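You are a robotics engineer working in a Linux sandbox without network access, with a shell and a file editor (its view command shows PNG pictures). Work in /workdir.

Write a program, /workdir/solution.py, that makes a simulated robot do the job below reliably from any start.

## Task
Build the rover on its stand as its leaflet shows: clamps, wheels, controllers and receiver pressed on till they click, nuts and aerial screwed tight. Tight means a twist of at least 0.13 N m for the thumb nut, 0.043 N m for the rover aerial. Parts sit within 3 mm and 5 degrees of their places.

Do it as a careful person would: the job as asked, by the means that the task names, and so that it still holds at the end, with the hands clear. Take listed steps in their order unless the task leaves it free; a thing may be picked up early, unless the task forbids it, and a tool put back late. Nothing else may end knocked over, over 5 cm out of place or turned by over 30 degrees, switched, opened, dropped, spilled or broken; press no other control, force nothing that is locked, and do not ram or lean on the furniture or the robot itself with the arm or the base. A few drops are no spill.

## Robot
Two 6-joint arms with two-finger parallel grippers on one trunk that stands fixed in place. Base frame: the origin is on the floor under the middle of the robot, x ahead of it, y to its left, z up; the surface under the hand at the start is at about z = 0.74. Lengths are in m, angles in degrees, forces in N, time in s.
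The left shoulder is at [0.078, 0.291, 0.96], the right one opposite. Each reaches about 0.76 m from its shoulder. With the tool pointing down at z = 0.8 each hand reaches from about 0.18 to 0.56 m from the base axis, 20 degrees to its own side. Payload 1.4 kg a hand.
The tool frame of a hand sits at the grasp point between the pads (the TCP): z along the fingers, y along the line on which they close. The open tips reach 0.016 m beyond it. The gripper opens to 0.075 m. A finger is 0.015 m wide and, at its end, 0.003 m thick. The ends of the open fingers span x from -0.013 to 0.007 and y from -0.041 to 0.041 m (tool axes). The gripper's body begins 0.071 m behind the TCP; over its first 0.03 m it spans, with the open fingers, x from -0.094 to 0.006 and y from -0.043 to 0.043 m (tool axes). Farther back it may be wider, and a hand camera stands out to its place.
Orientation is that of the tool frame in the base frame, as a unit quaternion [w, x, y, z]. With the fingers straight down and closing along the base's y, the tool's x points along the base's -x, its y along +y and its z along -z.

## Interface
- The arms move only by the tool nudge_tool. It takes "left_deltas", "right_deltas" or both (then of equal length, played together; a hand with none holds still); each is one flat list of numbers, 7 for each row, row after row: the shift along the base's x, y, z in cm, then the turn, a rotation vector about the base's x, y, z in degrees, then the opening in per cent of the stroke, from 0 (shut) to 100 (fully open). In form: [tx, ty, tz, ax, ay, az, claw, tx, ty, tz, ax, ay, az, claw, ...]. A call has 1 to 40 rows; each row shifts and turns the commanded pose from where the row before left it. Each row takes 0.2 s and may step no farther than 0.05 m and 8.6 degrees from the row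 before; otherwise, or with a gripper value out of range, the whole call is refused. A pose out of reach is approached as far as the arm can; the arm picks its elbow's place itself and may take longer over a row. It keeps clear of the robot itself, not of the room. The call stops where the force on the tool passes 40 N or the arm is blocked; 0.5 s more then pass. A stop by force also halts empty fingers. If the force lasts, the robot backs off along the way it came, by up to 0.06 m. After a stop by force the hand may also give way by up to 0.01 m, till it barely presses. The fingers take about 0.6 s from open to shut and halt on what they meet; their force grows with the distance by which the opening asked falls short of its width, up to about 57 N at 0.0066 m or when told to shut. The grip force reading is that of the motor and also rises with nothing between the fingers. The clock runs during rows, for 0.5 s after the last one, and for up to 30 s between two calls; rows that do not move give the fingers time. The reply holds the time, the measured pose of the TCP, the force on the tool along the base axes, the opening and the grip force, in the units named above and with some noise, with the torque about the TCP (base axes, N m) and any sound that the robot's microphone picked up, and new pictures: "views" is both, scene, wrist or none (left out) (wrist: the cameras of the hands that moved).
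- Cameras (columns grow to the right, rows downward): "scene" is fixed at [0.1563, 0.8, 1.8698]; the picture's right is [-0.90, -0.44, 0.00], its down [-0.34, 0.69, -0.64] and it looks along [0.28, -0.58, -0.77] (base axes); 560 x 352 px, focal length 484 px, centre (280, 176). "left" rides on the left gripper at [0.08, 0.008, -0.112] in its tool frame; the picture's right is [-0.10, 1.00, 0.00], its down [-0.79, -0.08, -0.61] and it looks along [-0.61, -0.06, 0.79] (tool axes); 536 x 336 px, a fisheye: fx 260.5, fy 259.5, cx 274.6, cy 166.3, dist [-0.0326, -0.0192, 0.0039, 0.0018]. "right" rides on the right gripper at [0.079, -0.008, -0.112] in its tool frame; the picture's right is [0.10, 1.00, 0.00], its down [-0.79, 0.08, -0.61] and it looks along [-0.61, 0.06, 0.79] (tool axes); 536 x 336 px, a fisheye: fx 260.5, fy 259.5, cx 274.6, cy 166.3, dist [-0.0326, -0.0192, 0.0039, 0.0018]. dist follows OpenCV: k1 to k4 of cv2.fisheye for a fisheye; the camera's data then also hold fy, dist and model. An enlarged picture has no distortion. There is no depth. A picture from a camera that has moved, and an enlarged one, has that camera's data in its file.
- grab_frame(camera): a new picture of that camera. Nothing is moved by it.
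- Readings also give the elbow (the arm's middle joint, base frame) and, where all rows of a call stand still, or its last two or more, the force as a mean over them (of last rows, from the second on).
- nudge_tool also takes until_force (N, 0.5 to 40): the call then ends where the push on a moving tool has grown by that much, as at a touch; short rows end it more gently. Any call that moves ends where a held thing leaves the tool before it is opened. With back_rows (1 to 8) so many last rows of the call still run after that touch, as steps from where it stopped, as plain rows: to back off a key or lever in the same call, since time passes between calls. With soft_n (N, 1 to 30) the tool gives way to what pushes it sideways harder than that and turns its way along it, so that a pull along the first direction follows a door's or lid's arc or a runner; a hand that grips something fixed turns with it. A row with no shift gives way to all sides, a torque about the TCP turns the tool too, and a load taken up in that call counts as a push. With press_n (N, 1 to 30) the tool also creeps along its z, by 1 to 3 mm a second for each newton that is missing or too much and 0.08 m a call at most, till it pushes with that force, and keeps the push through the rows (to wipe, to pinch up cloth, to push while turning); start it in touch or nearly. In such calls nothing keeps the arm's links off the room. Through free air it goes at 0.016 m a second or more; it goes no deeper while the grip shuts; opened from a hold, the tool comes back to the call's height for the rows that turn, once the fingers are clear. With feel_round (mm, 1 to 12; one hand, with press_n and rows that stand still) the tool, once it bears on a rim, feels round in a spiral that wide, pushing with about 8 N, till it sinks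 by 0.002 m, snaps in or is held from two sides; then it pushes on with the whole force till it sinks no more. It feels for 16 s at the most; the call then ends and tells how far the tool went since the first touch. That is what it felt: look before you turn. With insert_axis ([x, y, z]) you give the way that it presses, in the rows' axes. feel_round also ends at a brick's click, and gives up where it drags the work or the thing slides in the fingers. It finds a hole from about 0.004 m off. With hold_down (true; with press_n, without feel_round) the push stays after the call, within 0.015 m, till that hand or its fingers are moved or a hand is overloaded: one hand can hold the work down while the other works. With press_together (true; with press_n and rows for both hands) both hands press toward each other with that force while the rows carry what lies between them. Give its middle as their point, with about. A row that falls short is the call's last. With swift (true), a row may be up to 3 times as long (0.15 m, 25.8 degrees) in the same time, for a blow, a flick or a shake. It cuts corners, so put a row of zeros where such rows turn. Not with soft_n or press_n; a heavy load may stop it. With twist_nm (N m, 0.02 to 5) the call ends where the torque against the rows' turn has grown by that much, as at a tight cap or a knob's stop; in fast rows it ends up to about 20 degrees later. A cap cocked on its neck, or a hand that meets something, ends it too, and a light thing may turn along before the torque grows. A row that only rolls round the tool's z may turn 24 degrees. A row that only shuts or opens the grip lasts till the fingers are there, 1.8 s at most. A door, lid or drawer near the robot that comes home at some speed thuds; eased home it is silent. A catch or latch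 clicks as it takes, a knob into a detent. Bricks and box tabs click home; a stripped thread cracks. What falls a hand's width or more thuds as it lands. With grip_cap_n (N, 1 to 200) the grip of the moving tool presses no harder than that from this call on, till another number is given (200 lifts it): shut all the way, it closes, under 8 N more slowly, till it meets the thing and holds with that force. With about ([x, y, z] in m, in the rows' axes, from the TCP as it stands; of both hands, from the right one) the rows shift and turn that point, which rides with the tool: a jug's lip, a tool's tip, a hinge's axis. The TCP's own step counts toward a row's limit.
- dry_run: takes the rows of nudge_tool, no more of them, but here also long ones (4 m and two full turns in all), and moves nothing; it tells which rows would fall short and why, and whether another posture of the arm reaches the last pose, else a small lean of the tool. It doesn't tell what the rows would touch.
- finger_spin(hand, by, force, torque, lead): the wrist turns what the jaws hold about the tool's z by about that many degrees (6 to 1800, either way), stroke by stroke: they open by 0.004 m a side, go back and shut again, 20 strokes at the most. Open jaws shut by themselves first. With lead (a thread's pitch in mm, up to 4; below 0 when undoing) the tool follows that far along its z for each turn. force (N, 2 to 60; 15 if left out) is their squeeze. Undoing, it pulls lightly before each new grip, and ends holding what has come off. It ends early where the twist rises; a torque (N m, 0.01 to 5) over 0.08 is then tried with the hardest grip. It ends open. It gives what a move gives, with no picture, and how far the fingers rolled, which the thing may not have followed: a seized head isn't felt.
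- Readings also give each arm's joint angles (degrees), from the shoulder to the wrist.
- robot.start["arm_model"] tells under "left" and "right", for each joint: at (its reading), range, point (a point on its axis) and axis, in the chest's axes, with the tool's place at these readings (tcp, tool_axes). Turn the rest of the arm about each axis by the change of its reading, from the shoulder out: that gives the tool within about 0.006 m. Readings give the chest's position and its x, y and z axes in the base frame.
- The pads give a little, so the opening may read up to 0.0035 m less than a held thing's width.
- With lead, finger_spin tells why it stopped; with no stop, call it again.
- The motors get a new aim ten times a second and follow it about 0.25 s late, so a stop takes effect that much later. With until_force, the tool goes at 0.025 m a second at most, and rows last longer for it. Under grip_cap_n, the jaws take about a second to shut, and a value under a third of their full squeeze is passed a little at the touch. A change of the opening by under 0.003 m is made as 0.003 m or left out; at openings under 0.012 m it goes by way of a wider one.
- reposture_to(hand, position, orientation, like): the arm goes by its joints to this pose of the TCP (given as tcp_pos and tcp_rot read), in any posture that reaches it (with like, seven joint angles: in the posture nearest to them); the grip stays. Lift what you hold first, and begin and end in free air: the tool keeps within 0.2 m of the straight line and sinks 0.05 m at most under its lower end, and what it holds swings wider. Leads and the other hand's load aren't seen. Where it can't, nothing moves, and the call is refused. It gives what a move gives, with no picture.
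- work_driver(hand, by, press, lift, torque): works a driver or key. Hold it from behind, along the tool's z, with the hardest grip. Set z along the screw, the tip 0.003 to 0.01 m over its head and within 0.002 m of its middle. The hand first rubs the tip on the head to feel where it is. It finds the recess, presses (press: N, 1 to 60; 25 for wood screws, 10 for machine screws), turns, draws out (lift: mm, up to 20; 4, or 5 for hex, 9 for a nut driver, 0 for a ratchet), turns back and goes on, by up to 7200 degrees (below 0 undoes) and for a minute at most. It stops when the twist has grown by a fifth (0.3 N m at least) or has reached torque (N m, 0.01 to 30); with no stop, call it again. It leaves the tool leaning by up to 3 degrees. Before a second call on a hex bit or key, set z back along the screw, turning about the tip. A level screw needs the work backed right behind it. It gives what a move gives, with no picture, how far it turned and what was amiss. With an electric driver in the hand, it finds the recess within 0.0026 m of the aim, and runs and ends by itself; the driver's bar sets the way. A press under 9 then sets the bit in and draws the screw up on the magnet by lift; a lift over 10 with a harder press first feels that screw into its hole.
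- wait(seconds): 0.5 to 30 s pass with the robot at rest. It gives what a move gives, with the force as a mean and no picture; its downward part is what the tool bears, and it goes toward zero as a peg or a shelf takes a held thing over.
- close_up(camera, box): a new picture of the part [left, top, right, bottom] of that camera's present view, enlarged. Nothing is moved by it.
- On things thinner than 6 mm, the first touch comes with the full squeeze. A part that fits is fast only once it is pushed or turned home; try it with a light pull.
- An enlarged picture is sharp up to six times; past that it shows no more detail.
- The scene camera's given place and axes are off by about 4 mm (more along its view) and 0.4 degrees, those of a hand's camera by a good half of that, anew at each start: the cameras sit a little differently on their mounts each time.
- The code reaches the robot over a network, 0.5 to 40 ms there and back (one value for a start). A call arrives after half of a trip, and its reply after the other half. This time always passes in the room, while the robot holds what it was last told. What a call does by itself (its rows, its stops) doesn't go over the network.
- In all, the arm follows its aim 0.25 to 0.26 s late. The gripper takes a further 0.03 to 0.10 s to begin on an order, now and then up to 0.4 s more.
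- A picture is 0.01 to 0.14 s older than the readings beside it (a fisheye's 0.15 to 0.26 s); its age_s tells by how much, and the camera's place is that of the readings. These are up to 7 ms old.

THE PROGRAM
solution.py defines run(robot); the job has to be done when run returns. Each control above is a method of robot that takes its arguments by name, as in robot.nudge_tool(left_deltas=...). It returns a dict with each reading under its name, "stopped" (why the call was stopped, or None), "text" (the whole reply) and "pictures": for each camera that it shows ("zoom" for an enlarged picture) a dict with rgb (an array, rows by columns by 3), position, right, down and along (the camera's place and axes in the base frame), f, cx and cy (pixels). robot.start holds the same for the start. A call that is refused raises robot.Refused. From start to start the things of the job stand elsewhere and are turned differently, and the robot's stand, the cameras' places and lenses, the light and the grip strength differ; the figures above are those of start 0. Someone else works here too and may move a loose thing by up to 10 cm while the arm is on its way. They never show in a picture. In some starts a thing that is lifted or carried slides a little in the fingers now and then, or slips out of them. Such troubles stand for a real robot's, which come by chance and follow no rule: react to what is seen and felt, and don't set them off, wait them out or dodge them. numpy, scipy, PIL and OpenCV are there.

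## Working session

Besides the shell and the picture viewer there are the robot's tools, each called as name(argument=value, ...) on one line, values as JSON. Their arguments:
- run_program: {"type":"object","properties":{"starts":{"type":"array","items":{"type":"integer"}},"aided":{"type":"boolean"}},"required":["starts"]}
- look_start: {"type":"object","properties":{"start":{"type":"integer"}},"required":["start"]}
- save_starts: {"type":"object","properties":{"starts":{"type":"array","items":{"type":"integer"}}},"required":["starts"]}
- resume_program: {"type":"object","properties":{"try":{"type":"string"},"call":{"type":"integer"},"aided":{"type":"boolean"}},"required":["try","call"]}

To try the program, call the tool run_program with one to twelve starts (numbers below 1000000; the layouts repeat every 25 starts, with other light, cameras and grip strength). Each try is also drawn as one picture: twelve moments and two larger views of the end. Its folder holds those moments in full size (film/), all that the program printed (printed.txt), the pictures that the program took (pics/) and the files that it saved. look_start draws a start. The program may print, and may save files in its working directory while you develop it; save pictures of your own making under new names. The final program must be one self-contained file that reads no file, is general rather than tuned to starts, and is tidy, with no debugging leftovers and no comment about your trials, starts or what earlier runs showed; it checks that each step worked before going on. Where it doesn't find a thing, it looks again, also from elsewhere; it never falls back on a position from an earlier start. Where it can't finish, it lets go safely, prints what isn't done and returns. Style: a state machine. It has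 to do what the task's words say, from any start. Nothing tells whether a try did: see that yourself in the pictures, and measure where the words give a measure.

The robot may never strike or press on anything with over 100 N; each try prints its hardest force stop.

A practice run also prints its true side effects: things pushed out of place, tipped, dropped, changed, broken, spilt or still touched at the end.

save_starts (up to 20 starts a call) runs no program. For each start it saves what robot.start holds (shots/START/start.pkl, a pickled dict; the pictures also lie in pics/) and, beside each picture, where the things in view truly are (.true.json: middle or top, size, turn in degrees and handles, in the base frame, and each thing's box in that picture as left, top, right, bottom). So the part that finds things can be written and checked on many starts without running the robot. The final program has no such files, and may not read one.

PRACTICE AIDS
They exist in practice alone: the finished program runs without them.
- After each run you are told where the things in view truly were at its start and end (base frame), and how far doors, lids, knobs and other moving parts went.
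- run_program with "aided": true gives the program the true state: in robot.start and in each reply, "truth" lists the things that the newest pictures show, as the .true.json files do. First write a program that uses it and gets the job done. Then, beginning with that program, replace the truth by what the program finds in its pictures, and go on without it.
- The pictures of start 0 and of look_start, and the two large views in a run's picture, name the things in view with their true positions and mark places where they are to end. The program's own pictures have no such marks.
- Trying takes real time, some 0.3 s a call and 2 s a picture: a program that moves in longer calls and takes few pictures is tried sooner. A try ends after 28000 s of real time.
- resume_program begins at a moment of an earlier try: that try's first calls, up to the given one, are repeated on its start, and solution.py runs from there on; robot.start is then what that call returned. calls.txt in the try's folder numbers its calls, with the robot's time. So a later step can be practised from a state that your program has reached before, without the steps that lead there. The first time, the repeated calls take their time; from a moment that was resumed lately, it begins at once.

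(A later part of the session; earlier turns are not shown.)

```bash
cd /workdir; cat src/a_geometry.py src/b_models.py
```

```text
"""Builds the rover on its stand, step by step as its leaflet shows.

The arms read their own pose some degrees off, so everything is guided by sight: solid models of the parts
are fitted to the edges in enlarged pictures, and each sight of the chassis improves the arms' calibration.
Poses are 4 x 4 matrices in metres; angles are in degrees; the models are written in millimetres.
"""
import functools
import itertools
from types import SimpleNamespace

import cv2
import numpy as np
from scipy.spatial import cKDTree
from scipy.spatial.transform import Rotation

MM = 0.001
UP = np.array([0.0, 0.0, 1.0])
TABLE = 0.74
STAND = 0.0325
SIDE = {'left': 1, 'right': -1}


# ---------------------------------------------------------------- poses

def rx(a):
    c, s = np.cos(np.radians(a)), np.sin(np.radians(a))
    return np.array([[1, 0, 0], [0, c, -s], [0, s, c]])


def ry(a):
    c, s = np.cos(np.radians(a)), np.sin(np.radians(a))
    return np.array([[c, 0, s], [0, 1, 0], [-s, 0, c]])


def rz(a):
    c, s = np.cos(np.radians(a)), np.sin(np.radians(a))
    return np.array([[c, -s, 0], [s, c, 0], [0, 0, 1]])


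def pose(R=None, p=(0, 0, 0)):
    M = np.eye(4)
    M[:3, 3] = p
    if R is not None:
        M[:3, :3] = R
    return M


def shift(x=0.0, y=0.0, z=0.0):
    """A pure shift, given in millimetres."""
    return pose(None, np.array([x, y, z]) * MM)


def nudged(M, step):
    """A pose, or a stack of poses, shifted along the base's axes."""
    M = M.copy()
    M[..., :3, 3] += step
    return M


def inv(M):
    return pose(M[:3, :3].T, -M[:3, :3].T @ M[:3, 3])


def move(M, points):
    return points @ M[:3, :3].T + M[:3, 3]


def turn_vector(R):
    return np.degrees(Rotation.from_matrix(R).as_rotvec())


def turn_matrix(v):
    return cv2.Rodrigues(np.radians(np.asarray(v, float)))[0]


def small_pose(x):
    """The pose of six numbers: a turn in degrees and a shift in millimetres."""
    return pose(turn_matrix(x[:3]), np.asarray(x[3:]) * MM)


def six_numbers(M):
    return np.r_[turn_vector(M[:3, :3]), M[:3, 3] / MM]


def carry_over(M):
    """Takes the six numbers of a small motion from the frame M to the frame that M is given in."""
    R = M[:3, :3]
    return np.block([[R, np.zeros((3, 3))], [np.cross(M[:3, 3] / MM, R.T).T * np.pi / 180, R]])


def doubt(sigmas, frame=np.eye(4)):
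    """The covariance of six independent errors that are given in the axes of frame."""
    A = carry_over(frame) * np.asarray(sigmas, float)
    return A @ A.T


def level(M):
    """The frame at M's origin with the base's axes, as seen from M."""
    return inv(M) @ pose(None, M[:3, 3])


def square_to(v):
    """Two unit vectors at right angles to v and to each other."""
    return np.linalg.svd(v[None])[2][1:]


def heading(v):
    return np.degrees(np.arctan2(v[1], v[0]))


def wrap(a):
    return (a + 180) % 360 - 180


def tool_axes(yaw, lean, side=0.0):
    """Fingers down and camera behind, leaned outward about the closing line, then sideways, then turned."""
    return rz(yaw) @ ry(-lean) @ rx(side) @ np.diag([-1.0, 1.0, -1.0])


# ---------------------------------------------------------------- the arm's kinematics

UPPER, FORE, ELBOW_STEP, WRIST, HAND, CRANK = 0.264, 0.245, 0.06, 0.074, 0.1657, 0.044
LOW = np.array([-75.0, -88, 22, -88, 2, -118])
HIGH = np.array([75.0, 118, 150, 88, 178, 118])


def shoulder(hand):
    return np.array([0.06, 0.3 * SIDE[hand], 0.96])


def links(hand, q):
    """The frames after each joint, and last the TCP."""
    s = SIDE[hand]
    steps = [pose(rz(-s * q[0]), shoulder(hand)), pose(ry(q[1]), (0.02, 0, 0)), pose(ry(q[2]), (0, 0, UPPER)),
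             pose(ry(q[3]), (-ELBOW_STEP, 0, FORE)), pose(rx(-s * (q[4] - 90)), (0, 0, WRIST)), pose(rz(-s * q[5])),
             pose(None, (CRANK, 0, HAND))]
    return list(itertools.accumulate(steps, np.matmul))


def forward(hand, q):
    return links(hand, q)[-1]


def inverse(hand, M):
    """The joint angles for a TCP pose, or for a stack of them. Out of reach, the elbow comes out straight."""
    s, x, z = SIDE[hand], M[..., :3, 0].T, M[..., :3, 2].T
    w = (M[..., :3, 3] - shoulder(hand)).T - HAND * z - CRANK * x
    yaw = np.arctan2(w[1], w[0])
    (x_out, x_side), (z_out, z_side) = ((np.cos(yaw) * v[0] + np.sin(yaw) * v[1],
                                         np.cos(yaw) * v[1] - np.sin(yaw) * v[0]) for v in (x, z))
    pitch, swing = np.arctan2(z_out, z[2]) % (2 * np.pi), np.arcsin(np.clip(z_side, -1, 1))
    roll = np.arctan2(np.cos(swing) * x_side - np.sin(swing) * (np.sin(pitch) * x_out + np.cos(pitch) * x[2]),
                      np.cos(pitch) * x_out - np.sin(pitch) * x[2])
    out, up = np.hypot(w[0], w[1]) - 0.02 - WRIST * np.sin(pitch), w[2] - WRIST * np.cos(pitch)
    fore = np.hypot(FORE, ELBOW_STEP)
    bend = np.arccos(np.clip((out ** 2 + up ** 2 - UPPER ** 2 - fore ** 2) / (2 * UPPER * fore), -1, 1))
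    lift = np.arctan2(out, up) - np.arctan2(fore * np.sin(bend), UPPER + fore * np.cos(bend))
    elbow = bend + np.arctan2(ELBOW_STEP, FORE)
    return np.degrees([-s * yaw, lift, elbow, pitch - lift - elbow, np.pi / 2 + s * swing, -s * roll]).T


def joint_motions(hand, q, frame):
    """For each joint (a column), the six numbers of the motion that one degree gives, in the axes of frame."""
    s, back = -SIDE[hand], inv(frame)
    return np.array([sign * carry_over(back @ link)[:, axis]
                     for link, axis, sign in zip(links(hand, q), (2, 1, 1, 1, 0, 2), (s, 1, 1, 1, s, s))]).T
from a_geometry import *  #dev


# ---------------------------------------------------------------- solid models

class Solid:
    """A convex body between two matching polygons. An unseen one only hides and blocks."""

    def __init__(self, lower, upper, paint, seen=True):
        lower, upper = np.array(lower, float) * MM, np.array(upper, float) * MM
        n = len(lower)
        i = np.arange(n)
        j = (i + 1) % n
        self.corners = np.vstack([lower, upper])
        self.centre = self.corners.mean(0)
        self.radius = np.linalg.norm(self.corners - self.centre, axis=1).max()
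        caps = [np.cross(p - p.mean(0), p[j] - p.mean(0)).sum(0) for p in (lower, upper)]
        normals = np.vstack([caps, np.cross(upper[j] - lower, upper - lower[j])])
        normals /= np.linalg.norm(normals, axis=1)[:, None]
        anchors = np.vstack([lower[0], upper[0], lower])
        self.normals = normals * np.sign(((anchors - self.centre) * normals).sum(1))[:, None]
        self.offsets = (anchors * self.normals).sum(1)
        self.edges = np.vstack([np.c_[i, j, 0 * i, 2 + i], np.c_[n + i, n + j, 0 * i + 1, 2 + i],
                                np.c_[j, n + j, 2 + i, 2 + j]])
        self.sharp = (normals[self.edges[:, 2]] * normals[self.edges[:, 3]]).sum(1) ** 2 < 0.72
        self.paint, self.seen = paint, seen

    def moved(self, M):
        return Solid(*np.split(move(M, self.corners) / MM, 2), self.paint, self.seen)


def span(half, at=0.0):
    return at - half, at + half


def taper(lower, upper, zs, paint, seen=True):
    """A body between two upright rectangles, each given as (xs, ys)."""
    rings = [[(xs[0], ys[0], z), (xs[1], ys[0], z), (xs[1], ys[1], z), (xs[0], ys[1], z)]
             for (xs, ys), z in zip((lower, upper), zs)]
    return Solid(*rings, paint, seen)


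def box(xs, ys, zs, paint, seen=True):
    return taper((xs, ys), (xs, ys), zs, paint, seen)


def rod(radii, zs, paint, x=0.0, sides=24, seen=True):
    a = np.arange(sides) * 2 * np.pi / sides
    rings = [np.c_[x + r * np.cos(a), r * np.sin(a), 0 * a + z] for r, z in zip(np.broadcast_to(radii, 2), zs)]
    return Solid(*rings, paint, seen)


def fence(x, inner, outer, zs, paint, y=0.0):
    return ([box(span(outer[0], x), (y + s * inner[1], y + s * outer[1]), zs, paint) for s in (-1, 1)]
            + [box((x + s * inner[0], x + s * outer[0]), span(outer[1], y), zs, paint) for s in (-1, 1)])


AXLE, POST, POST_TOP, STUD_TOP, SOCKET_TOP = 62.1, 43.55, 33.2, 44.9, 20.35
DECK_FLOOR, MAST, MAST_FOOT, MAST_TOP = 3.0, 73.1, 8.2, 14.7
CONTROLLER_X, RECEIVER_X = 15.95, -71.45


def chassis_model():
    solids = [box(span(91.8), span(52.07), (-2.6, 0), 'dark'), box((-92, -88.3), span(51.9), (0, 6.4), 'orange'),
              *fence(0, (35.5, 18), (37.7, 20.2), (0, 5.4), 'dark')]
    for s in (-1, 1):
        wall = (s * 49.3, s * 52.07)
        solids += [box(span(AXLE - 4.6), wall, (0, 15.6), 'dark'),
                   *fence(s * AXLE, (7.46, 3.1), (10.04, 6.04), (0, SOCKET_TOP), 'dark'),
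                   rod(4.55, (0, POST_TOP), 'brass', s * POST, 6),
                   rod(2.5, (POST_TOP, STUD_TOP - 1.5), 'steel', s * POST),
                   rod((2.5, 1.5), (STUD_TOP - 1.5, STUD_TOP), 'steel', s * POST),
                   box(span(25.9), (s * 52.7, s * 59.9), (-32.5, 4.7), 'wood'),
                   box((s * 92.2, s * 98.4), span(16.9), (-32.5, 4.7), 'wood')]
        for e in (-1, 1):
            solids += [box((e * (AXLE + 4.6), e * 88), wall, (0, 15.6), 'dark'),
                       box(span(4.6, e * AXLE), wall, (0, 5), 'dark')]
            solids += [box((e * AXLE + k * 10.43, e * AXLE + k * 13), (s * 6.5, s * 49.3), (0, 7), 'dark')
                       for k in (-1, 1)]
    return solids


MODELS = {
    'chassis': chassis_model(),
    'motor': [rod((9, 10), (-28.5, -27.5), 'black'), rod(10, (-27.5, -24.7), 'black'), rod(10, (-24.7, -19.6), 'steel'),
              rod(10, (-19.6, -9.7), 'red'), rod(10, (-9.7, -3.6), 'steel'),
              box(span(9.85), span(9.85), (-3.6, 12.6), 'brass'), rod(3.5, (12.6, 18), 'brass'),
              rod(2.5, (18, 27), 'steel'), rod((2.5, 1.5), (27, 28.5), 'steel')],
    'clamp': [box(span(37.9), span(7.85), (0, 8.4), 'orange'), box(span(3), span(7.2), (-11, 0), 'orange'),
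              taper((span(1.9), span(6)), (span(3), span(7.2)), (-12, -11), 'orange')],
    'wheel': [rod(27.2, span(10), 'black', sides=48), rod(19.4, span(10.05), 'yellow', sides=36)],
    'battery': [box(span(34.9), span(17.4), (0, 18.7), 'blue')],
    'deck': [box(span(88), span(26), (0, DECK_FLOOR), 'blue'),
             *[box(span(88), (s * 23.7, s * 26), (DECK_FLOOR, 9.5), 'blue') for s in (-1, 1)],
             *[s for x in (CONTROLLER_X, -CONTROLLER_X) for s in fence(x, (11.35, 15.85), (13.6, 18.1), (DECK_FLOOR, 7.3), 'blue')],
             *fence(RECEIVER_X, (10.85, 17.3), (13.05, 19.55), (DECK_FLOOR, 7.3), 'blue'),
             *[rod(3, (0.01, DECK_FLOOR + 0.01), 'hole', s * POST) for s in (-1, 1)],
             rod(6.5, (DECK_FLOOR, MAST_FOOT), 'brass', MAST, 6), rod(2.5, (MAST_FOOT, MAST_TOP - 1.5), 'steel', MAST),
             rod((2.5, 1.5), (MAST_TOP - 1.5, MAST_TOP), 'steel', MAST)],
    'nut': [rod(9.8, (0.5, 12.5), 'red'), rod(2.85, (1, 12.52), 'hole')],
    'controller': [box(span(15.45), span(10.7), (0, 7.1), 'red'), box(span(13.45), span(9.8), (7.1, 8.7), 'steel'),
                   *[box(span(0.47, 3.71 * k), span(9.8), (8.7, 16.4), 'steel') for k in np.arange(-3.5, 4)]],
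    'receiver': [box(span(16.9), span(10.9), (0, 13.7), 'dark'), box((-14.95, 6), span(9), (13.7, 13.72), 'white')],
    'aerial': [rod(6.1, (0, 25), 'black'), rod((6.1, 4.3), (25, 30), 'black'), rod((4.3, 3.5), (30, 81), 'black'),
               rod((3.5, 2), (81, 83), 'black')],
    'holder': [box(span(20), span(20), (0, 2.7), 'wood'), *fence(0, (7.8, 7.8), (12.2, 12.2), (2.7, 13.9), 'wood')],
    'rack': [box((-33, 139), span(48), (0, 5), 'wood'), *fence(73, (8.3, 4.4), (15, 11), (5, 16.7), 'wood'),
             rod(2.2, (5, 14), 'wood', 122, 8),
             *[s for y in (-26, 26) for s in fence(0, (22, 11.5), (25.5, 15), (5, 10), 'wood', y)]],
}
CONTENTS = {'rack': [('wheel', pose(rx(-90), (0, y * MM, 32.3 * MM))) for y in (-26, 26)],
            'holder': [('aerial', shift(z=2.7))]}

FINGER = [((-5.6, 6), (0, 2.8), 16), ((-22, 6), (0, 6.4), -5.5), ((-40.5, 6), (0.85, 15.8), -30),
          ((-94, 6), (3, 27), -70)]
PALM = [box((-100, 6.5), span(45), (-102, -70), 'finger', False),
        box((-100, -14), span(30), (-200, -102), 'finger', False),
        box((-14, 80), span(14), (-136, -124), 'finger', False),
        box(span(14, 84), span(22), (-132, -104), 'finger', False)]


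@functools.lru_cache(64)
def fingers(width, paint='finger'):
    """The two fingers in the tool's frame, at an opening given in metres."""
    sides = [[((xs, [s * (y + width / MM / 2) for y in ys]), z) for xs, ys, z in FINGER] for s in (-1, 1)]
    return [taper(a[0], b[0], (a[1], b[1]), paint, b[1] > -40) for rings in sides for a, b in zip(rings, rings[1:])]
```

```bash
cd /workdir; cat src/c_vision.py
```

```text
from b_models import *  #dev


# ---------------------------------------------------------------- seeing

HUES = {'red': (0, 14, 0.27, 0.45), 'orange': (23, 7, 0.48, 0.6), 'wood': (32, 10, 0.15, 0.25),
        'brass': (48, 12, 0.18, 0.3), 'yellow': (48, 10, 0.3, 0.5), 'blue': (216, 16, 0.18, 0.3)}
PAINTS = list(HUES) + ['dark', 'black', 'white']
DIRECTIONS = 8


def ramp(x, low, high):
    return np.clip((x - low) / (high - low), 0, 1)


def camera_pose(picture):
    u, _, w = np.linalg.svd(np.array([picture['right'], picture['down'], picture['along']], float).T)
    return pose(u @ w, picture['position'])


def table_colour(rgb):
    """The colour of the bare table: that of the bright and nearly grey part of a picture."""
    pixels = rgb[::4, ::4].reshape(-1, 3).astype(float) + 1
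    greyish = pixels[pixels.min(1) > 0.62 * pixels.max(1)]
    pixels = greyish if len(greyish) > 50 else pixels
    level = pixels.sum(1)
    return np.median(pixels[level >= 0.7 * np.percentile(level, 85)], axis=0)


class View:
    """A picture without distortion, with the maps that models are matched against."""

    def __init__(self, rgb, f, centre, place, grey=None):
        self.rgb, self.f, self.centre, self.pose = np.asarray(rgb), f, np.array(centre, float), place
        self.size = np.array(self.rgb.shape[1::-1])
        self.smooth = cv2.GaussianBlur(self.rgb.astype(np.float32), (0, 0), 0.8)
        self.tone = np.sqrt(self.smooth + 4)
        self.grey = table_colour(self.rgb) if grey is None else grey
        self.layers = {}

    def pixel(self, points):
        return self.f * points[..., :2] / np.maximum(points[..., 2:], 1e-3) + self.centre

    def ray(self, uv):
        xy = (np.asarray(uv, float) - self.centre) / self.f
        return np.concatenate([xy, np.ones_like(xy[..., :1])], -1)

    def inside(self, uv, margin=4):
        return (uv > margin).all(-1) & (uv < self.size - 1 - margin).all(-1)

    def crop(self, uv, half):
        low = np.maximum(uv - half, 0).astype(int)
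        u, v = (slice(a, int(b + half) + 1) for a, b in zip(low, uv))
        return View(self.rgb[v, u], self.f, self.centre - low, self.pose, self.grey)

    def ground(self, uv, height):
        """Where the rays of pixels meet a level plane."""
        rays = self.ray(uv) @ self.pose[:3, :3].T
        return self.pose[:3, 3] + rays * (height - self.pose[2, 3]) / np.minimum(rays[..., 2:], -1e-3)

    def paints(self):
        """For each paint, how much each pixel looks like it (0 to 1)."""
        if 'paints' not in self.layers:
            hue, sat, val = cv2.split(cv2.cvtColor(self.smooth / self.grey.astype(np.float32), cv2.COLOR_RGB2HSV))
            maps = [ramp(np.abs(wrap(hue - h)), 1.6 * w, 0.8 * w) * ramp(sat, pale, full) * ramp(val, 0.1, 0.2)
                    for h, w, pale, full in HUES.values()]
            plain = ramp(sat, 0.55, 0.35)
            maps += [ramp(val, 0.8, 0.6) * plain, ramp(val, 0.7, 0.45) * plain, ramp(val, 0.8, 1) * ramp(sat, 0.3, 0.15)]
            self.layers['paints'] = np.array(maps, np.float32)
        return self.layers['paints']

    def busy(self):
        """Where the picture is not the bare table."""
        if 'busy' not in self.layers:
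            small = cv2.resize(self.rgb, None, fx=0.125, fy=0.125, interpolation=cv2.INTER_AREA)
            ground = cv2.resize(cv2.medianBlur(small, 41), tuple(self.size)).astype(np.float32) + 5
            ratio = (self.smooth + 5) / ground
            self.layers['busy'] = (ratio.max(2) > 1.2) | (ratio.min(2) < 0.66) | (np.ptp(ratio, axis=2) > 0.17)
        return self.layers['busy']

    def maps(self, cell):
        """Edge strength by direction, then the paints, all shrunk to cells of that many pixels."""
        if cell not in self.layers:
            def shrink(image):
                return cv2.resize(image, None, fx=1 / cell, fy=1 / cell, interpolation=cv2.INTER_AREA)
            tone = cv2.GaussianBlur(self.tone, (0, 0), 0.25 * cell + 0.3)
            gx, gy = cv2.Sobel(tone, -1, 1, 0) / 4, cv2.Sobel(tone, -1, 0, 1) / 4
            xx, xy, yy = (gx * gx).sum(2), (gx * gy).sum(2), (gy * gy).sum(2)
            angles = np.arange(DIRECTIONS) * np.pi / DIRECTIONS
            power = [xx * np.cos(a) ** 2 + yy * np.sin(a) ** 2 + xy * np.sin(2 * a) for a in angles]
            edges = [(2 * p - xx - yy) / (xx + yy + 0.2) for p in power]
            edges = [cv2.GaussianBlur(shrink(np.maximum(e, -0.3).astype(np.float32)), (0, 0), 0.7) for e in edges]
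            self.layers[cell] = np.array(edges + [shrink(p) for p in self.paints()])
        return self.layers[cell]


def view_of(picture):
    return View(picture['rgb'], picture['f'], (picture['cx'], picture['cy']), camera_pose(picture))


def cast(bodies, rays):
    """Depth, normal and paint where camera rays (z = 1) first meet bodies: (solids, pose in the camera)."""
    depth, normal, paint = np.full(len(rays), 9.0), np.zeros((len(rays), 3)), np.full(len(rays), '', 'U8')
    unit = rays / np.linalg.norm(rays, axis=1)[:, None]
    for solids, M in bodies:
        eye, local = inv(M)[:3, 3], rays @ M[:3, :3]
        for s in solids:
            c = move(M, s.centre)
            near = np.nonzero(c @ c - (unit @ c) ** 2 < s.radius ** 2)[0]
            if len(near):
                slope = local[near] @ s.normals.T
                t = (s.offsets - s.normals @ eye) / np.where(np.abs(slope) < 1e-12, 1e-12, slope)
                enter = np.where(slope < 0, t, -np.inf)
                face, first = enter.argmax(1), enter.max(1)
                hit = (first < np.where(slope >= 0, t, np.inf).min(1)) & (first > 0) & (first < depth[near] - 1e-6)
                k = near[hit]
                depth[k], normal[k], paint[k] = first[hit], s.normals[face[hit]] @ M[:3, :3].T, s.paint
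    return depth, normal, paint


def across(view, M, points, tangents):
    """The pixels of edge points and the unit normals of their edges in the picture."""
    uv = view.pixel(move(M, points))
    along = view.pixel(move(M, points + 1e-4 * tangents)) - uv
    return uv, along[:, ::-1] * (1, -1) / (np.linalg.norm(along, axis=1)[:, None] + 1e-12)


def outline(view, solids, M, others=(), count=500):
    """Points on the model's visible edges and the edges' directions, in the model's frame."""
    eye = inv(M)[:3, 3]
    ends = []
    for s in solids:
        if s.seen:
            front = s.normals @ eye > s.offsets
            one, two = front[s.edges[:, 2]], front[s.edges[:, 3]]
            ends.append(s.corners[s.edges[(one != two) | (one & s.sharp), :2]])
    A, B = np.vstack(ends).transpose(1, 0, 2)
    length = np.clip(np.linalg.norm(view.pixel(move(M, B)) - view.pixel(move(M, A)), axis=1), 1e-6, 1000)
    total = np.cumsum(length)
    marks = np.arange(0.5, total[-1], max(3.0, total[-1] / (3 * count)))
    e = np.searchsorted(total, marks)
    points = B[e] + ((total[e] - marks) / length[e])[:, None] * (A - B)[e]
    tangents = (B - A)[e] / np.linalg.norm((B - A)[e], axis=1)[:, None]
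    uv, normal = across(view, M, points, tangents)
    z = move(M, points)[:, 2]
    keep = view.inside(uv) & (z > 0.02)
    points, tangents, uv, normal, z = points[keep], tangents[keep], uv[keep], normal[keep], z[keep]
    hits = cast([(solids, M), *others], view.ray(np.vstack([uv, uv - normal, uv + normal])))
    depth, facing, paint = (a.reshape((3, len(points)) + a.shape[1:]) for a in hits)
    differ = ((np.abs(depth[1] - depth[2]) > 12 * z / view.f) | ((facing[1] * facing[2]).sum(1) < 0.85)
              | (paint[1] != paint[2]))
    keep = (depth[0] > z - 0.2 * MM) & differ & (paint[1:] != 'finger').all(0)
    return points[keep], tangents[keep]


def patches(view, solids, M, others=(), count=150):
    """Points spread over the model's visible painted faces (in its frame), and the number of their paint."""
    uv = view.pixel(move(M, np.vstack([s.corners for s in solids])))
    low, high = np.clip(uv.min(0), 0, view.size), np.clip(uv.max(0), 0, view.size)
    step = max(np.sqrt(np.prod(high - low) / (2.5 * count)), 1.0)
    grid = np.stack(np.meshgrid(*[np.arange(a, b + 1, step) for a, b in zip(low, high)]), -1).reshape(-1, 2)
    rays = view.ray(grid)
    depth, _, paint = cast([(solids, M)], rays)
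    keep = np.isin(paint, PAINTS) & (depth < cast(others, rays)[0])
    return move(inv(M), rays[keep] * depth[keep, None]), np.array([PAINTS.index(p) for p in paint[keep]], int)


def paint_match(view, solids, M, others=()):
    """How well the picture has the model's paints where the model is (0 to 1); small patches count extra."""
    points, paint = patches(view, solids, M, others, 400)
    if len(points) < 5:
        return 0.0
    u, v = np.clip(np.round(view.pixel(move(M, points))), 0, view.size - 1).astype(int).T
    return float(np.average(view.paints()[paint, v, u], weights=np.bincount(paint)[paint] ** -0.6))


def find_edges(view, uv, normal, reach):
    """The offset along each normal to the likeliest edge within reach (pixels), and that edge's strength."""
    steps = np.arange(-np.ceil(reach) - 2, np.ceil(reach) + 2.5)
    along = normal[:, ::-1] * (1, -1)
    grid = (uv[:, None, None] + normal[:, None, None] * steps[:, None, None]
            + along[:, None, None] * np.arange(-3, 3.1, 1.5)[:, None])
    profile = cv2.remap(view.tone, grid.reshape(len(uv), -1, 2).astype(np.float32), None, cv2.INTER_LINEAR,
                        borderMode=cv2.BORDER_REPLICATE).reshape(grid.shape[:3] + (3,)).mean(2)
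    g = np.linalg.norm(profile[:, 2:] - profile[:, :-2], axis=2)
    peak = (g[:, 1:-1] >= g[:, :-2]) & (g[:, 1:-1] >= g[:, 2:])
    k = (peak * np.minimum(g[:, 1:-1], 1.5) * np.exp(-(steps[2:-2] / reach) ** 2)).argmax(1)
    i = np.arange(len(uv))
    a, b, c = g[i, k], g[i, k + 1], g[i, k + 2]
    return steps[k + 2] + np.clip(0.5 * (a - c) / np.minimum(a - 2 * b + c, -1e-6), -1, 1), b * peak[i, k]


class Fit:
    """A model's pose in the camera, what the edges tell about it, and the share of them that was found."""

    def __init__(self, M, information=None, found=0.0, surprise=0.0):
        self.pose, self.information, self.found, self.surprise = M, information, found, surprise

    def merit(self):
        return self.found - 0.004 * self.surprise


def snap(view, solids, M, guess, covariance, others=(), reaches=(6, 5, 4, 3, 3, 2, 2)):
    """Pulls a model from the pose M onto the picture's edges, held by the guess and its covariance."""
    prior = np.linalg.inv(covariance)
    for i, reach in enumerate(reaches):
        if i in (0, len(reaches) - 3):
            points, tangents = outline(view, solids, M, others)
            if len(points) < 12:
                return Fit(M)
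        uv, normal = across(view, M, points, tangents)
        offset, strength = find_edges(view, uv, normal, reach)
        p = move(M, points)
        slope = np.c_[normal, -(normal * p[:, :2]).sum(1) / p[:, 2]] @ M[:3, :3] * (view.f / p[:, 2:])
        J = np.c_[np.cross(points, slope) * np.pi / 180, slope * MM]
        noise = np.hypot(0.4, 0.12 * MM * view.f / p[:, 2]) * np.sqrt(max(1.0, len(p) / 80))
        weight = np.minimum(strength / 0.6, 1) ** 2 / (1 + (2.5 * offset / reach) ** 2) ** 2 / noise ** 2
        information = J.T @ (J * weight[:, None])
        away = six_numbers(inv(guess) @ M)
        M = M @ small_pose(np.linalg.solve(information + prior, J.T @ (weight * offset) - prior @ away))
    close = np.abs(offset) < np.maximum(1.0, 0.25 * MM * view.f / p[:, 2])
    return Fit(M, information, float(np.mean(close & (strength > 0.25))), float(away @ prior @ away))


def slide(view, M, edges, faces, cell, reach):
    """The best shift (pixels) within reach of a model's edges and paints over the picture, and its score."""
    maps = view.maps(cell)
    uv, normal = across(view, M, *edges)
    direction = np.round(np.arctan2(normal[:, 1], normal[:, 0]) / np.pi * DIRECTIONS).astype(int) % DIRECTIONS
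    layer = np.r_[direction, DIRECTIONS + faces[1]]
    weight = np.r_[np.full(len(uv), 1 / max(len(uv), 1)), np.full(len(faces[1]), 0.4 / max(len(faces[1]), 1))]
    u, v = np.round((np.vstack([uv, view.pixel(move(M, faces[0]))]) + 0.5) / cell - 0.5).astype(int).T
    steps = np.arange(-int(reach / cell) - 1, int(reach / cell) + 2)
    rows = np.clip(v[:, None] + steps, 0, maps.shape[1] - 1)
    columns = np.clip(u[:, None] + steps, 0, maps.shape[2] - 1)
    score = np.tensordot(weight, maps[layer[:, None, None], rows[:, :, None], columns[:, None, :]], 1)
    score -= 0.04 * (steps[:, None] ** 2 + steps ** 2) / steps[-1] ** 2
    j, i = np.unravel_index(score.argmax(), score.shape)
    return np.array([steps[i], steps[j]]) * cell, score[j, i]


def locate(view, solids, guess, covariance, others=(), tries=60):
    """Finds a model near a guess of its pose in the camera: a wide search first, then the best finds are snapped."""
    edges = outline(view, solids, guess, others, 150)
    if len(edges[0]) < 12:
        return Fit(guess)
    faces = patches(view, solids, guess, others, 80)
    middle = edges[0].mean(0)
    draws = np.random.default_rng(0).multivariate_normal(np.zeros(6), covariance, tries, method='eigh')
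    poses = [guess] + [guess @ small_pose(x) for x in draws]
    home = view.pixel(move(guess, middle))
    reach = 2.6 * np.std([view.pixel(move(M, middle)) - home for M in poses], axis=0).max() + 4
    cell = int(np.clip(reach / 14, 2, 6))

    def centred(M, target):
        p = move(M, middle)
        return pose(None, view.ray(target) * p[2] - p) @ M

    finds = []
    for M in poses:
        step, score = slide(view, centred(M, home), edges, faces, cell, reach)
        finds.append((score, centred(M, home + step)))
    finds.sort(key=lambda f: -f[0])
    reaches = (3 * cell + 2, 2 * cell + 2, 2 * cell, 5, 4, 3, 3, 2, 2)
    best = max((snap(view, solids, M, guess, covariance, others, reaches) for _, M in finds[:5]), key=Fit.merit)
    return max([best, snap(view, solids, best.pose, guess, covariance, others)], key=Fit.merit)
```

```bash
cd /workdir; cat src/d_arms.py src/e_world.py
```

```text
from c_vision import *  #dev


# ---------------------------------------------------------------- the arms and their calibration

STROKE = 0.075
PLAY = 0.11
HOME = np.array([0, 10, 90, 80, 90, 0.0])
LAG = np.array([0.11, 0.33, 0.16, 0.13, 0.14, 0.14])
STIFFNESS = np.array([1.4, 1.4, 1.4, 0.175, 0.175, 0.175])
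MOST_LAG = 18.5
PRESSES = (5, 10, 14, 17, 20, 23, 26, 29, 32)
SLANTS = np.array([r * rz(a)[:2, 0] for r in np.arange(0, 0.56, 0.025) for a in range(0, 360, 15)])


class Trouble(Exception):
    """A step did not come off as planned."""


def steps_between(A, B, length, angle):
    """Poses on the straight way from A to B, at most that many metres and degrees apart."""
    way, turn = B[:3, 3] - A[:3, 3], turn_vector(B[:3, :3] @ A[:3, :3].T)
    n = int(max(np.linalg.norm(way) / length, np.linalg.norm(turn) / angle)) + 1
    return [pose(turn_matrix(turn * k / n) @ A[:3, :3], A[:3, 3] + way * k / n) for k in range(1, n + 1)]


def gap(A, B):
    """The turn (degrees) and the shift (millimetres) from A to B, along the base's axes."""
    return np.r_[turn_vector(B[:3, :3] @ A[:3, :3].T), (B[:3, 3] - A[:3, 3]) / MM]


def beyond(M, x):
    """The pose whose gap from M is x."""
    return pose(turn_matrix(x[:3]) @ M[:3, :3], M[:3, 3] + x[3:] * MM)


class Arm:
    """One arm. 'read' and 'aim' are poses as the robot counts them; all others are true poses."""

    def __init__(self, hand, robot):
        self.hand, self.robot = hand, robot
        self.calibration, self.play, self.yaw = Calibration(hand), 0.0, None
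        self.claw, self.load, self.clicked, self.sag = 100.0, None, False, np.zeros(3)
        self.lens = {k: robot.start['pictures'][hand][k] for k in ('f', 'cx', 'cy')}
        self.update(robot.start)
        self.aim, self.other = self.read, None
        self.mount = inv(self.read) @ camera_pose(robot.start['pictures'][hand])

    def update(self, reply):
        w, x, y, z = reply[self.hand + '_tcp_rot']
        self.read = pose(Rotation.from_quat([x, y, z, w]).as_matrix(), reply[self.hand + '_tcp_pos'])
        self.q = np.delete(np.array(reply[self.hand + '_joint angles'], float), 2)
        self.width = reply[self.hand + '_grip_width']
        self.force = np.array(reply.get(self.hand + '_mean force', reply[self.hand + '_wrist_force']), float)
        self.torque = np.array(reply[self.hand + '_torque'], float)
        yaw = inverse(self.hand, self.read)[0]
        self.play = float(np.clip(self.play - (yaw - (self.yaw or yaw)), -PLAY, PLAY))
        self.yaw = yaw

    @property
    def pose(self):
        return self.calibration.tool(self)

    def joints(self, M):
        """The joint readings at which the tool truly stands at a pose, or at each of a stack of poses."""
        base, tool = self.calibration.ends()
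        return inverse(self.hand, inv(base) @ M @ inv(tool)) - self.calibration.offsets(self.play)

    def at(self, q):
        base, tool = self.calibration.ends()
        return base @ forward(self.hand, q + self.calibration.offsets(self.play)) @ tool

    def as_read(self, M):
        return forward(self.hand, self.joints(M))

    def room(self, M):
        """How many degrees the joints keep from their ends at a pose, or at a stack of poses; below 0 is out of reach."""
        q = self.joints(M)
        return np.minimum(np.minimum(q - LOW, HIGH - q).min(-1), q[..., 2] + self.calibration.x[2] - LOW[2])

    def send(self, aims, still=0, **options):
        """Plays aims as rows, then stands still; returns why the call was stopped, if it was."""
        rows = []
        for M in aims:
            for step in steps_between(self.aim, M, 0.048, 8.4):
                x = gap(self.aim, step)
                rows.append([*(x[3:] / 10), *x[:3], self.claw])
                self.aim = step
        rows += [[0, 0, 0, 0, 0, 0, self.claw]] * still
        for i in range(0, len(rows), 40):
            deltas = {self.hand + '_deltas': [float(v) for row in rows[i:i + 40] for v in row]}
            self.reply = self.robot.nudge_tool(**deltas, **options)
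            self.update(self.reply)
            self.clicked |= any(word in str(self.reply.get('heard')) for word in ('snap', 'click'))
            if self.reply['stopped']:
                self.other.update(self.reply)
                self.aim, self.other.aim = self.read, self.other.read
                return self.reply['stopped']
        return None

    def led(self, poses):
        """Aims for a way through poses, with each joint led by as much as its friction holds it back."""
        q = self.joints(np.array([self.pose, *poses]))
        ways = np.diff(q, axis=0)
        return [nudged(forward(self.hand, a), self.sag) for a in q[1:] + LAG * np.tanh(ways * len(ways) / 0.08)]

    def follow(self, poses, still=1):
        stopped = self.send(self.led(poses), still)
        if stopped:
            raise Trouble(f'the {self.hand} arm {stopped}')

    def line(self, M, step=0.012, still=1):
        self.follow(steps_between(self.pose, M, step, 400 * step), still)

    def allow_for(self, miss):
        self.sag = np.clip(self.sag + 0.4 * miss, -2.5 * MM, 2.5 * MM)

    def settle(self, M, slack, point=np.eye(4), tries=3):
        """Goes to M anew until a frame on the tool rests within slack (millimetres along the base's axes) of its place."""
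        for _ in range(tries):
            miss = (M @ point - self.pose @ point)[:3, 3]
            if (np.abs(miss) < np.array(slack) * MM).all():
                break
            self.allow_for(miss)
            self.line(M, still=0)

    def motions(self, M, point):
        """How each joint moves a point on the tool, which stands at M."""
        at = inv(self.calibration.ends()[0]) @ pose(None, point)
        return joint_motions(self.hand, self.joints(M) + self.calibration.offsets(self.play), at)

    def pushing(self, M, force, point, twist=0.0):
        """The aim that makes the soft joints, held at M, press with force (N) at point and twist about the vertical."""
        motions = self.motions(M, point)
        torques = motions[3:].T @ np.asarray(force, float) * MM * 180 / np.pi + motions[2] * twist
        return forward(self.hand, self.joints(M) + torques / STIFFNESS)

    def straightest(self, M, push, point, force):
        """A force with that part along push, slanted no more than is needed to keep the tool's lag behind its aim
        under the angle at which the arm counts as blocked; or None."""
        motions = self.motions(M, point)
        lag = motions[:3] / STIFFNESS @ motions[3:].T * MM * 180 / np.pi
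        forces = force * (push + SLANTS @ square_to(push))
        fine = (np.linalg.norm(forces @ lag.T, axis=1) < MOST_LAG) & (np.linalg.norm(forces, axis=1) < 35)
        return forces[fine.argmax()] if fine.any() else None

    def lean_on(self, M, force, point, steps=2, still=1):
        """Leans, held at the tool pose M, with a force at a point."""
        way = gap(self.aim, self.pushing(M, force, point))
        return self.send([beyond(self.aim, way * k / steps) for k in range(1, steps + 1)], still)

    def press(self, M, push, point, forces=PRESSES):
        """Presses at a point along the direction push, ever harder, until something clicks or the arm can do no more."""
        for force in (self.straightest(M, push, point, f) for f in forces):
            if force is None or self.clicked or np.linalg.norm(np.cross(gap(M, self.pose)[3:], push)) > 7:
                break
            stopped = self.lean_on(M, force, point)
            say('     press', force, gap(M, self.pose), self.force)  #dev
            if stopped:
                break
        self.lean_on(M, 0.5 * push, point, steps=5)

    def open_to(self, width, still=2, **options):
        self.claw = float(np.clip(100 * width / STROKE, 0, 100))
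        self.send([], still, **options)

    def look(self, centre, radius):
        """An enlarged picture of the ball of that radius round a point."""
        p = move(inv(self.pose @ self.calibration.mount @ self.mount), np.asarray(centre, float))
        angle, half = np.arctan2(np.hypot(p[0], p[1]), p[2]), self.lens['f'] * np.arctan(radius / np.linalg.norm(p))
        uv = self.lens['f'] * angle * (1 - 0.04 * angle ** 2) * p[:2] / (np.hypot(p[0], p[1]) + 1e-9)
        half = np.clip(half, 42, 166)
        uv = np.clip(uv + (self.lens['cx'], self.lens['cy']), half, np.array([536, 336]) - half)
        reply = self.robot.close_up(camera=self.hand, box=[int(v) for v in (*(uv - half), *(uv + half))])
        view = view_of(reply['pictures']['zoom'])
        view.arm, view.q, view.play, view.read, view.width = self, self.q, self.play, self.read, self.width
        view.local = inv(self.read) @ view.pose
        view.pose, view.tool = self.calibration.camera(view), inv(self.calibration.mount @ view.local)
        return view


class Calibration:
    """What one arm misreads: six joint offsets, its base's pose, a turn of its camera and a shift of its tool."""

    def __init__(self, hand):
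        self.hand, self.sights, self.x, self.camera_shift = hand, [], np.zeros(18), np.zeros(3)
        self.pivot, hidden = pose(None, forward(hand, HOME)[:3, 3]), np.eye(18)
        hidden[9:12, :6] = -joint_motions(hand, HOME, self.pivot)[3:]
        spread = hidden * [1, 0.8, 0.8, 3.5, 2.5, 3, 0.7, 0.7, 0.05, 10, 10, 5, 0.25, 0.25, 0.25, 1, 1, 2]
        self.covariance = spread @ spread.T
        self.prior = np.linalg.inv(self.covariance)

    def offsets(self, play):
        return self.x[:6] + np.r_[play, np.zeros(5)]

    def ends(self):
        """The errors of base and tool, as motions."""
        return self.pivot @ small_pose(self.x[6:12]) @ inv(self.pivot), shift(*self.x[15:])

    @property
    def mount(self):
        """The camera's error, as a motion in the tool's frame."""
        return pose(turn_matrix(self.x[12:15])) @ pose(None, self.camera_shift)

    def tool(self, state):
        """The true pose that goes with a reading."""
        base, tool = self.ends()
        return base @ forward(self.hand, state.q + self.offsets(state.play)) @ inv(forward(self.hand, state.q)) @ state.read @ tool

    def camera(self, view):
        return self.tool(view) @ self.mount @ view.local

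    def slopes(self, view, frame):
        """How a thing at frame seems to move in the view for each number, and the noise that no number explains."""
        tool = inv(frame) @ self.tool(view)
        J = -np.c_[joint_motions(self.hand, view.q + self.offsets(view.play), inv(self.ends()[0]) @ frame),
                   carry_over(inv(frame) @ self.pivot), carry_over(tool)]
        return J, 0.003 * np.outer(J[:, 0], J[:, 0]) + doubt([0.06, 0.06, 0.06, 0.3, 0.3, 0.3], tool)

    def doubt(self, view, frame):
        """The covariance of where the view shows a thing that stands at frame."""
        J, noise = self.slopes(view, frame)
        return J @ self.covariance @ J.T + noise

    def add(self, view, frame, fit):
        """Learns from the sight of a thing whose place is known."""
        sight = SimpleNamespace(q=view.q, play=view.play, read=view.read, local=view.local, frame=frame, pose=fit.pose,
                                covariance=np.linalg.inv(fit.information + 1e-3 * np.eye(6)))
        self.sights = self.sights[:8] + self.sights[8:][-14:] + [sight]
        for _ in range(3 if len(self.sights) < 8 else 1):
            information, pull = self.prior.copy(), -self.prior @ self.x
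            for sight in self.sights:
                J, noise = self.slopes(sight, sight.frame)
                miss = six_numbers(inv(sight.frame) @ self.camera(sight) @ sight.pose)
                noise = noise + sight.covariance
                odd = miss @ np.linalg.solve(noise + J @ self.covariance @ J.T, miss)
                weight = np.linalg.inv(noise) / max(1.0, odd / 15)
                information += J.T @ weight @ J
                pull += J.T @ weight @ miss
            self.covariance = np.linalg.inv(information)
            self.x = self.x + self.covariance @ pull
from d_arms import *  #dev


# ---------------------------------------------------------------- finding things on the table

def kind(count, signs, rests=((np.eye(3), 0),), period=360):
    """How many there are, their signs (a paint, its middle in mm, its area in mm2), the ways they lie, their symmetry."""
    return SimpleNamespace(count=count, signs=signs, rests=[shift(z=z) @ pose(R) for R, z in rests], period=period)


KINDS = {
    'chassis': kind(1, [('orange', (-90, 0, 4), 100, 1500), ('dark', (0, 0, 5), 9000, 40000)], [(None, STAND / MM)]),
    'rack': kind(2, [('wood', (62, 0, 5), 5000, 26000)]),
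    'holder': kind(1, [('wood', (0, 0, 5), 500, 3500)], period=90),
    'deck': kind(1, [('blue', (0, 0, 4), 3500, 16000)]),
    'battery': kind(1, [('blue', (0, 0, 12), 900, 5500)], period=180),
    'clamp': kind(2, [('orange', (0, 0, 3), 250, 2400)], [(rx(90), 7.85)]),
    'motor': kind(4, [('red', (0, 0, -14.6), 50, 600)], [(ry(90), 9.9)]),
    'nut': kind(2, [('red', (0, 0, 7), 120, 900)], period=10),
    'controller': kind(2, [('red', (0, 0, 5), 50, 1500), ('any', (0, 0, 8), 200, 2400)], period=180),
    'receiver': kind(1, [('dark', (0, 0, 7), 200, 2000), ('any', (0, 0, 7), 300, 2400)]),
    'wheel': kind(4, [('yellow', (0, 0, 0), 200, 2500)], [(rx(-90), 27.3)], 180),
    'aerial': kind(1, [('black', (0, 0, 30), 300, 2500)], [(None, 0), (ry(90), 6)]),
}
WORK_AREA = np.array([[0.26, -0.78], [0.84, 0.56]])


def surface(solids, spacing=2.5 * MM):
    """Points along all edges of the solids, and more sparsely over their ends."""
    points = []
    for s in solids:
        ends = list(s.corners[s.edges[:, :2]])
        for ring in np.split(s.corners, 2):
            lines = [(ring[0], ring[1], ring[3], ring[2])] if len(ring) == 4 else []
            for a, b, c, d in lines:
                n = int(np.linalg.norm(b - a) / (3 * spacing)) + 2
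                ends += list(zip(np.linspace(a, b, n)[1:-1], np.linspace(c, d, n)[1:-1]))
        points += [np.linspace(a, b, int(np.linalg.norm(b - a) / spacing) + 2) for a, b in ends]
    points = np.vstack(points)
    return points[np.unique(np.round(points / (0.5 * spacing)), axis=0, return_index=True)[1]]


SURFACES = {name: surface(solids) for name, solids in MODELS.items()}


class Thing:
    """A thing that lies loose (on the table, in one of its rests), or rides on a parent: the chassis or an arm."""

    def __init__(self, name, M, merit=0.0, rest=None):
        self.name, self.local, self.parent, self.merit, self.rest = name, M, None, merit, rest
        self.home, self.spread = None, 8.0

    @property
    def pose(self):
        return self.local if self.parent is None else self.parent.pose @ self.local

    @property
    def solids(self):
        return MODELS[self.name]

    def put(self, M, parent=None):
        self.parent, self.local = parent, M if parent is None else inv(parent.pose) @ M


def with_contents(name):
    return MODELS[name] + [s.moved(M) for inner, M in CONTENTS.get(name, []) for s in MODELS[inner]]


def stretch(point):
    """How far a point lies from the nearer shoulder, as seen from above."""
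    return min(np.linalg.norm(point[:2] - shoulder(hand)[:2]) for hand in SIDE)


def within_reach(point):
    return stretch(point) < 0.8 and (point[:2] > WORK_AREA[0]).all() and (point[:2] < WORK_AREA[1]).all()


def blobs(view, paint, height, areas, others):
    """The places on the table of the patches of a paint that have the right size and belong to nothing known."""
    mask = (view.busy() if paint == 'any' else view.paints()[PAINTS.index(paint)] > 0.5).astype(np.uint8)
    for solids, M in others:
        for s in solids:
            corners = move(M, s.corners)
            if corners[:, 2].min() > 0.01 and s.paint != 'wood':
                cv2.fillConvexPoly(mask, cv2.convexHull(np.round(view.pixel(corners)).astype(np.int32)), 0)
    scale = view.f * MM / np.linalg.norm(view.ground(view.size / 2, height) - view.pose[:3, 3])
    brush = np.ones((int(2 * scale) * 2 + 1,) * 2, np.uint8)
    mask = cv2.morphologyEx(mask, cv2.MORPH_CLOSE, brush)
    if paint in ('any', 'black', 'dark'):
        mask = cv2.morphologyEx(mask, cv2.MORPH_OPEN, brush)
    _, _, stats, middles = cv2.connectedComponentsWithStats(mask)
    for pixels, uv in zip(stats[1:, 4], middles[1:]):
        point, right, below = view.ground(uv + [(0, 0), (1, 0), (0, 1)], height)
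        area = pixels * abs(np.cross(right - point, below - point)[2]) / MM ** 2
        if areas[0] < area < areas[1] and within_reach(point):
            yield point


def likelihood(view, solids, fit, others):
    """How surely a fit shows the thing (0 to 1), going by its edges, its paints and how much of it is in sight."""
    shown = len(patches(view, solids, fit.pose, others)[1]) / max(len(patches(view, solids, fit.pose)[1]), 1)
    return fit.found * paint_match(view, solids, fit.pose, others) * min(1.0, 0.3 + 1.4 * shown)


def recognise(view, name, rest, spot, point, others):
    """The best pose of a kind of thing that lies with its spot at point, and the merit of the fit."""
    sort, solids, back = KINDS[name], with_contents(name), inv(view.pose)
    size = np.linalg.norm(SURFACES[name] - spot, axis=1).max()
    scale = view.f / move(back, point)[2]
    reach = (0.009 + 0.2 * size) * scale
    view = view.crop(view.pixel(move(back, point)), reach + (size + 0.03) * scale)
    cell, finds = int(np.clip(round(size * scale / 20), 1, 4)), []
    for yaw in np.arange(0, sort.period, 10 if size > 0.05 else 15):
        M = pose(rz(yaw)) @ rest
        M[:3, 3] = point - M[:3, :3] @ spot
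        edges, faces = outline(view, solids, back @ M, others, 100), patches(view, solids, back @ M, others, 70)
        if len(edges[0]) >= 12:
            step, score = slide(view, back @ M, edges, faces, cell, reach)
            M[:3, 3] += view.ground(view.pixel(move(back, point)) + step, point[2]) - point
            finds.append((score, M))
    best = (np.eye(4), 0.0)
    for _, M in sorted(finds, key=lambda f: -f[0])[:3]:
        fit = snap(view, solids, back @ M, back @ M, doubt([0.5, 0.5, 8, 6, 6, 0.5], level(M)), others,
                   (3 * cell + 2, 2 * cell + 2, cell + 2, 3, 3, 2, 2))
        best = max(best, (view.pose @ fit.pose, likelihood(view, solids, fit, others)), key=lambda b: b[1])
    return best


def overlap(one, two):
    """Whether two things would stand in each other."""
    if 'rack' in (one.name, two.name):
        return False
    small, large = sorted((one, two), key=lambda t: np.ptp(SURFACES[t.name], axis=0).prod())
    points, shape = move(inv(large.pose) @ small.pose, SURFACES[small.name]), SURFACES[large.name]
    return np.mean(((points > shape.min(0) - MM) & (points < shape.max(0) + MM)).all(1)) > 0.12


def detect(view, names, known, others):
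    """The things of these kinds that a view shows beside the known ones, best first; others may hide them."""
    finds, things = [], []
    for name in names:
        for (paint, spot, *areas), rest in itertools.product(KINDS[name].signs, KINDS[name].rests):
            spot = np.array(spot) * MM
            finds += [Thing(name, *recognise(view, name, rest, spot, point, others), rest)
                      for point in blobs(view, paint, TABLE + move(rest, spot)[2], areas, others)]
    for thing in sorted(finds, key=lambda t: -t.merit):
        wanted = sum(t.name == thing.name for t in known + things) < KINDS[thing.name].count
        if wanted and thing.merit > 0.28 and not any(overlap(thing, t) for t in known + things):
            things.append(thing)
    return things


def overview(robot):
    """The work area as the scene camera sees it, pieced together from enlarged pictures."""
    whole = view_of(robot.start['pictures']['scene'])
    corners = np.array([(x, y, TABLE) for x in WORK_AREA[:, 0] for y in WORK_AREA[:, 1]])
    corners = move(inv(whole.pose), corners)
    uv = whole.pixel(corners)
    low, high = np.maximum(uv.min(0), 0).astype(int), np.minimum(uv.max(0), whole.size).astype(int)
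    zoom = corners[:, 2].mean() / whole.f / (0.9 * MM)
    tile, area = (whole.size / zoom).astype(int), cv2.convexHull(uv.astype(np.float32))
    centre = (whole.centre - low) * zoom
    size = tuple(int(v) for v in (high - low) * zoom)
    rgb = np.zeros(size[::-1] + (3,), np.uint8)
    starts = [np.linspace(a, b - t, int((b - a - t) / (t - 4)) + 2).astype(int) for a, b, t in zip(low, high, tile)]
    for corner in itertools.product(*starts):
        frame = (corner + tile * np.array([(0, 0), (1, 0), (1, 1), (0, 1)])).astype(np.float32)
        if cv2.intersectConvexConvex(area, frame)[0] > 0.05 * np.prod(tile):
            picture = robot.close_up(camera='scene', box=[int(v) for v in (*frame[0], *frame[2])])['pictures']['zoom']
            k = whole.f * zoom / picture['f']
            warp = np.array([[k, 0, centre[0] - k * picture['cx']], [0, k, centre[1] - k * picture['cy']]])
            cv2.warpAffine(np.ascontiguousarray(picture['rgb']), warp, size, rgb, borderMode=cv2.BORDER_TRANSPARENT)
    return View(rgb, whole.f * zoom, centre, whole.pose)
```

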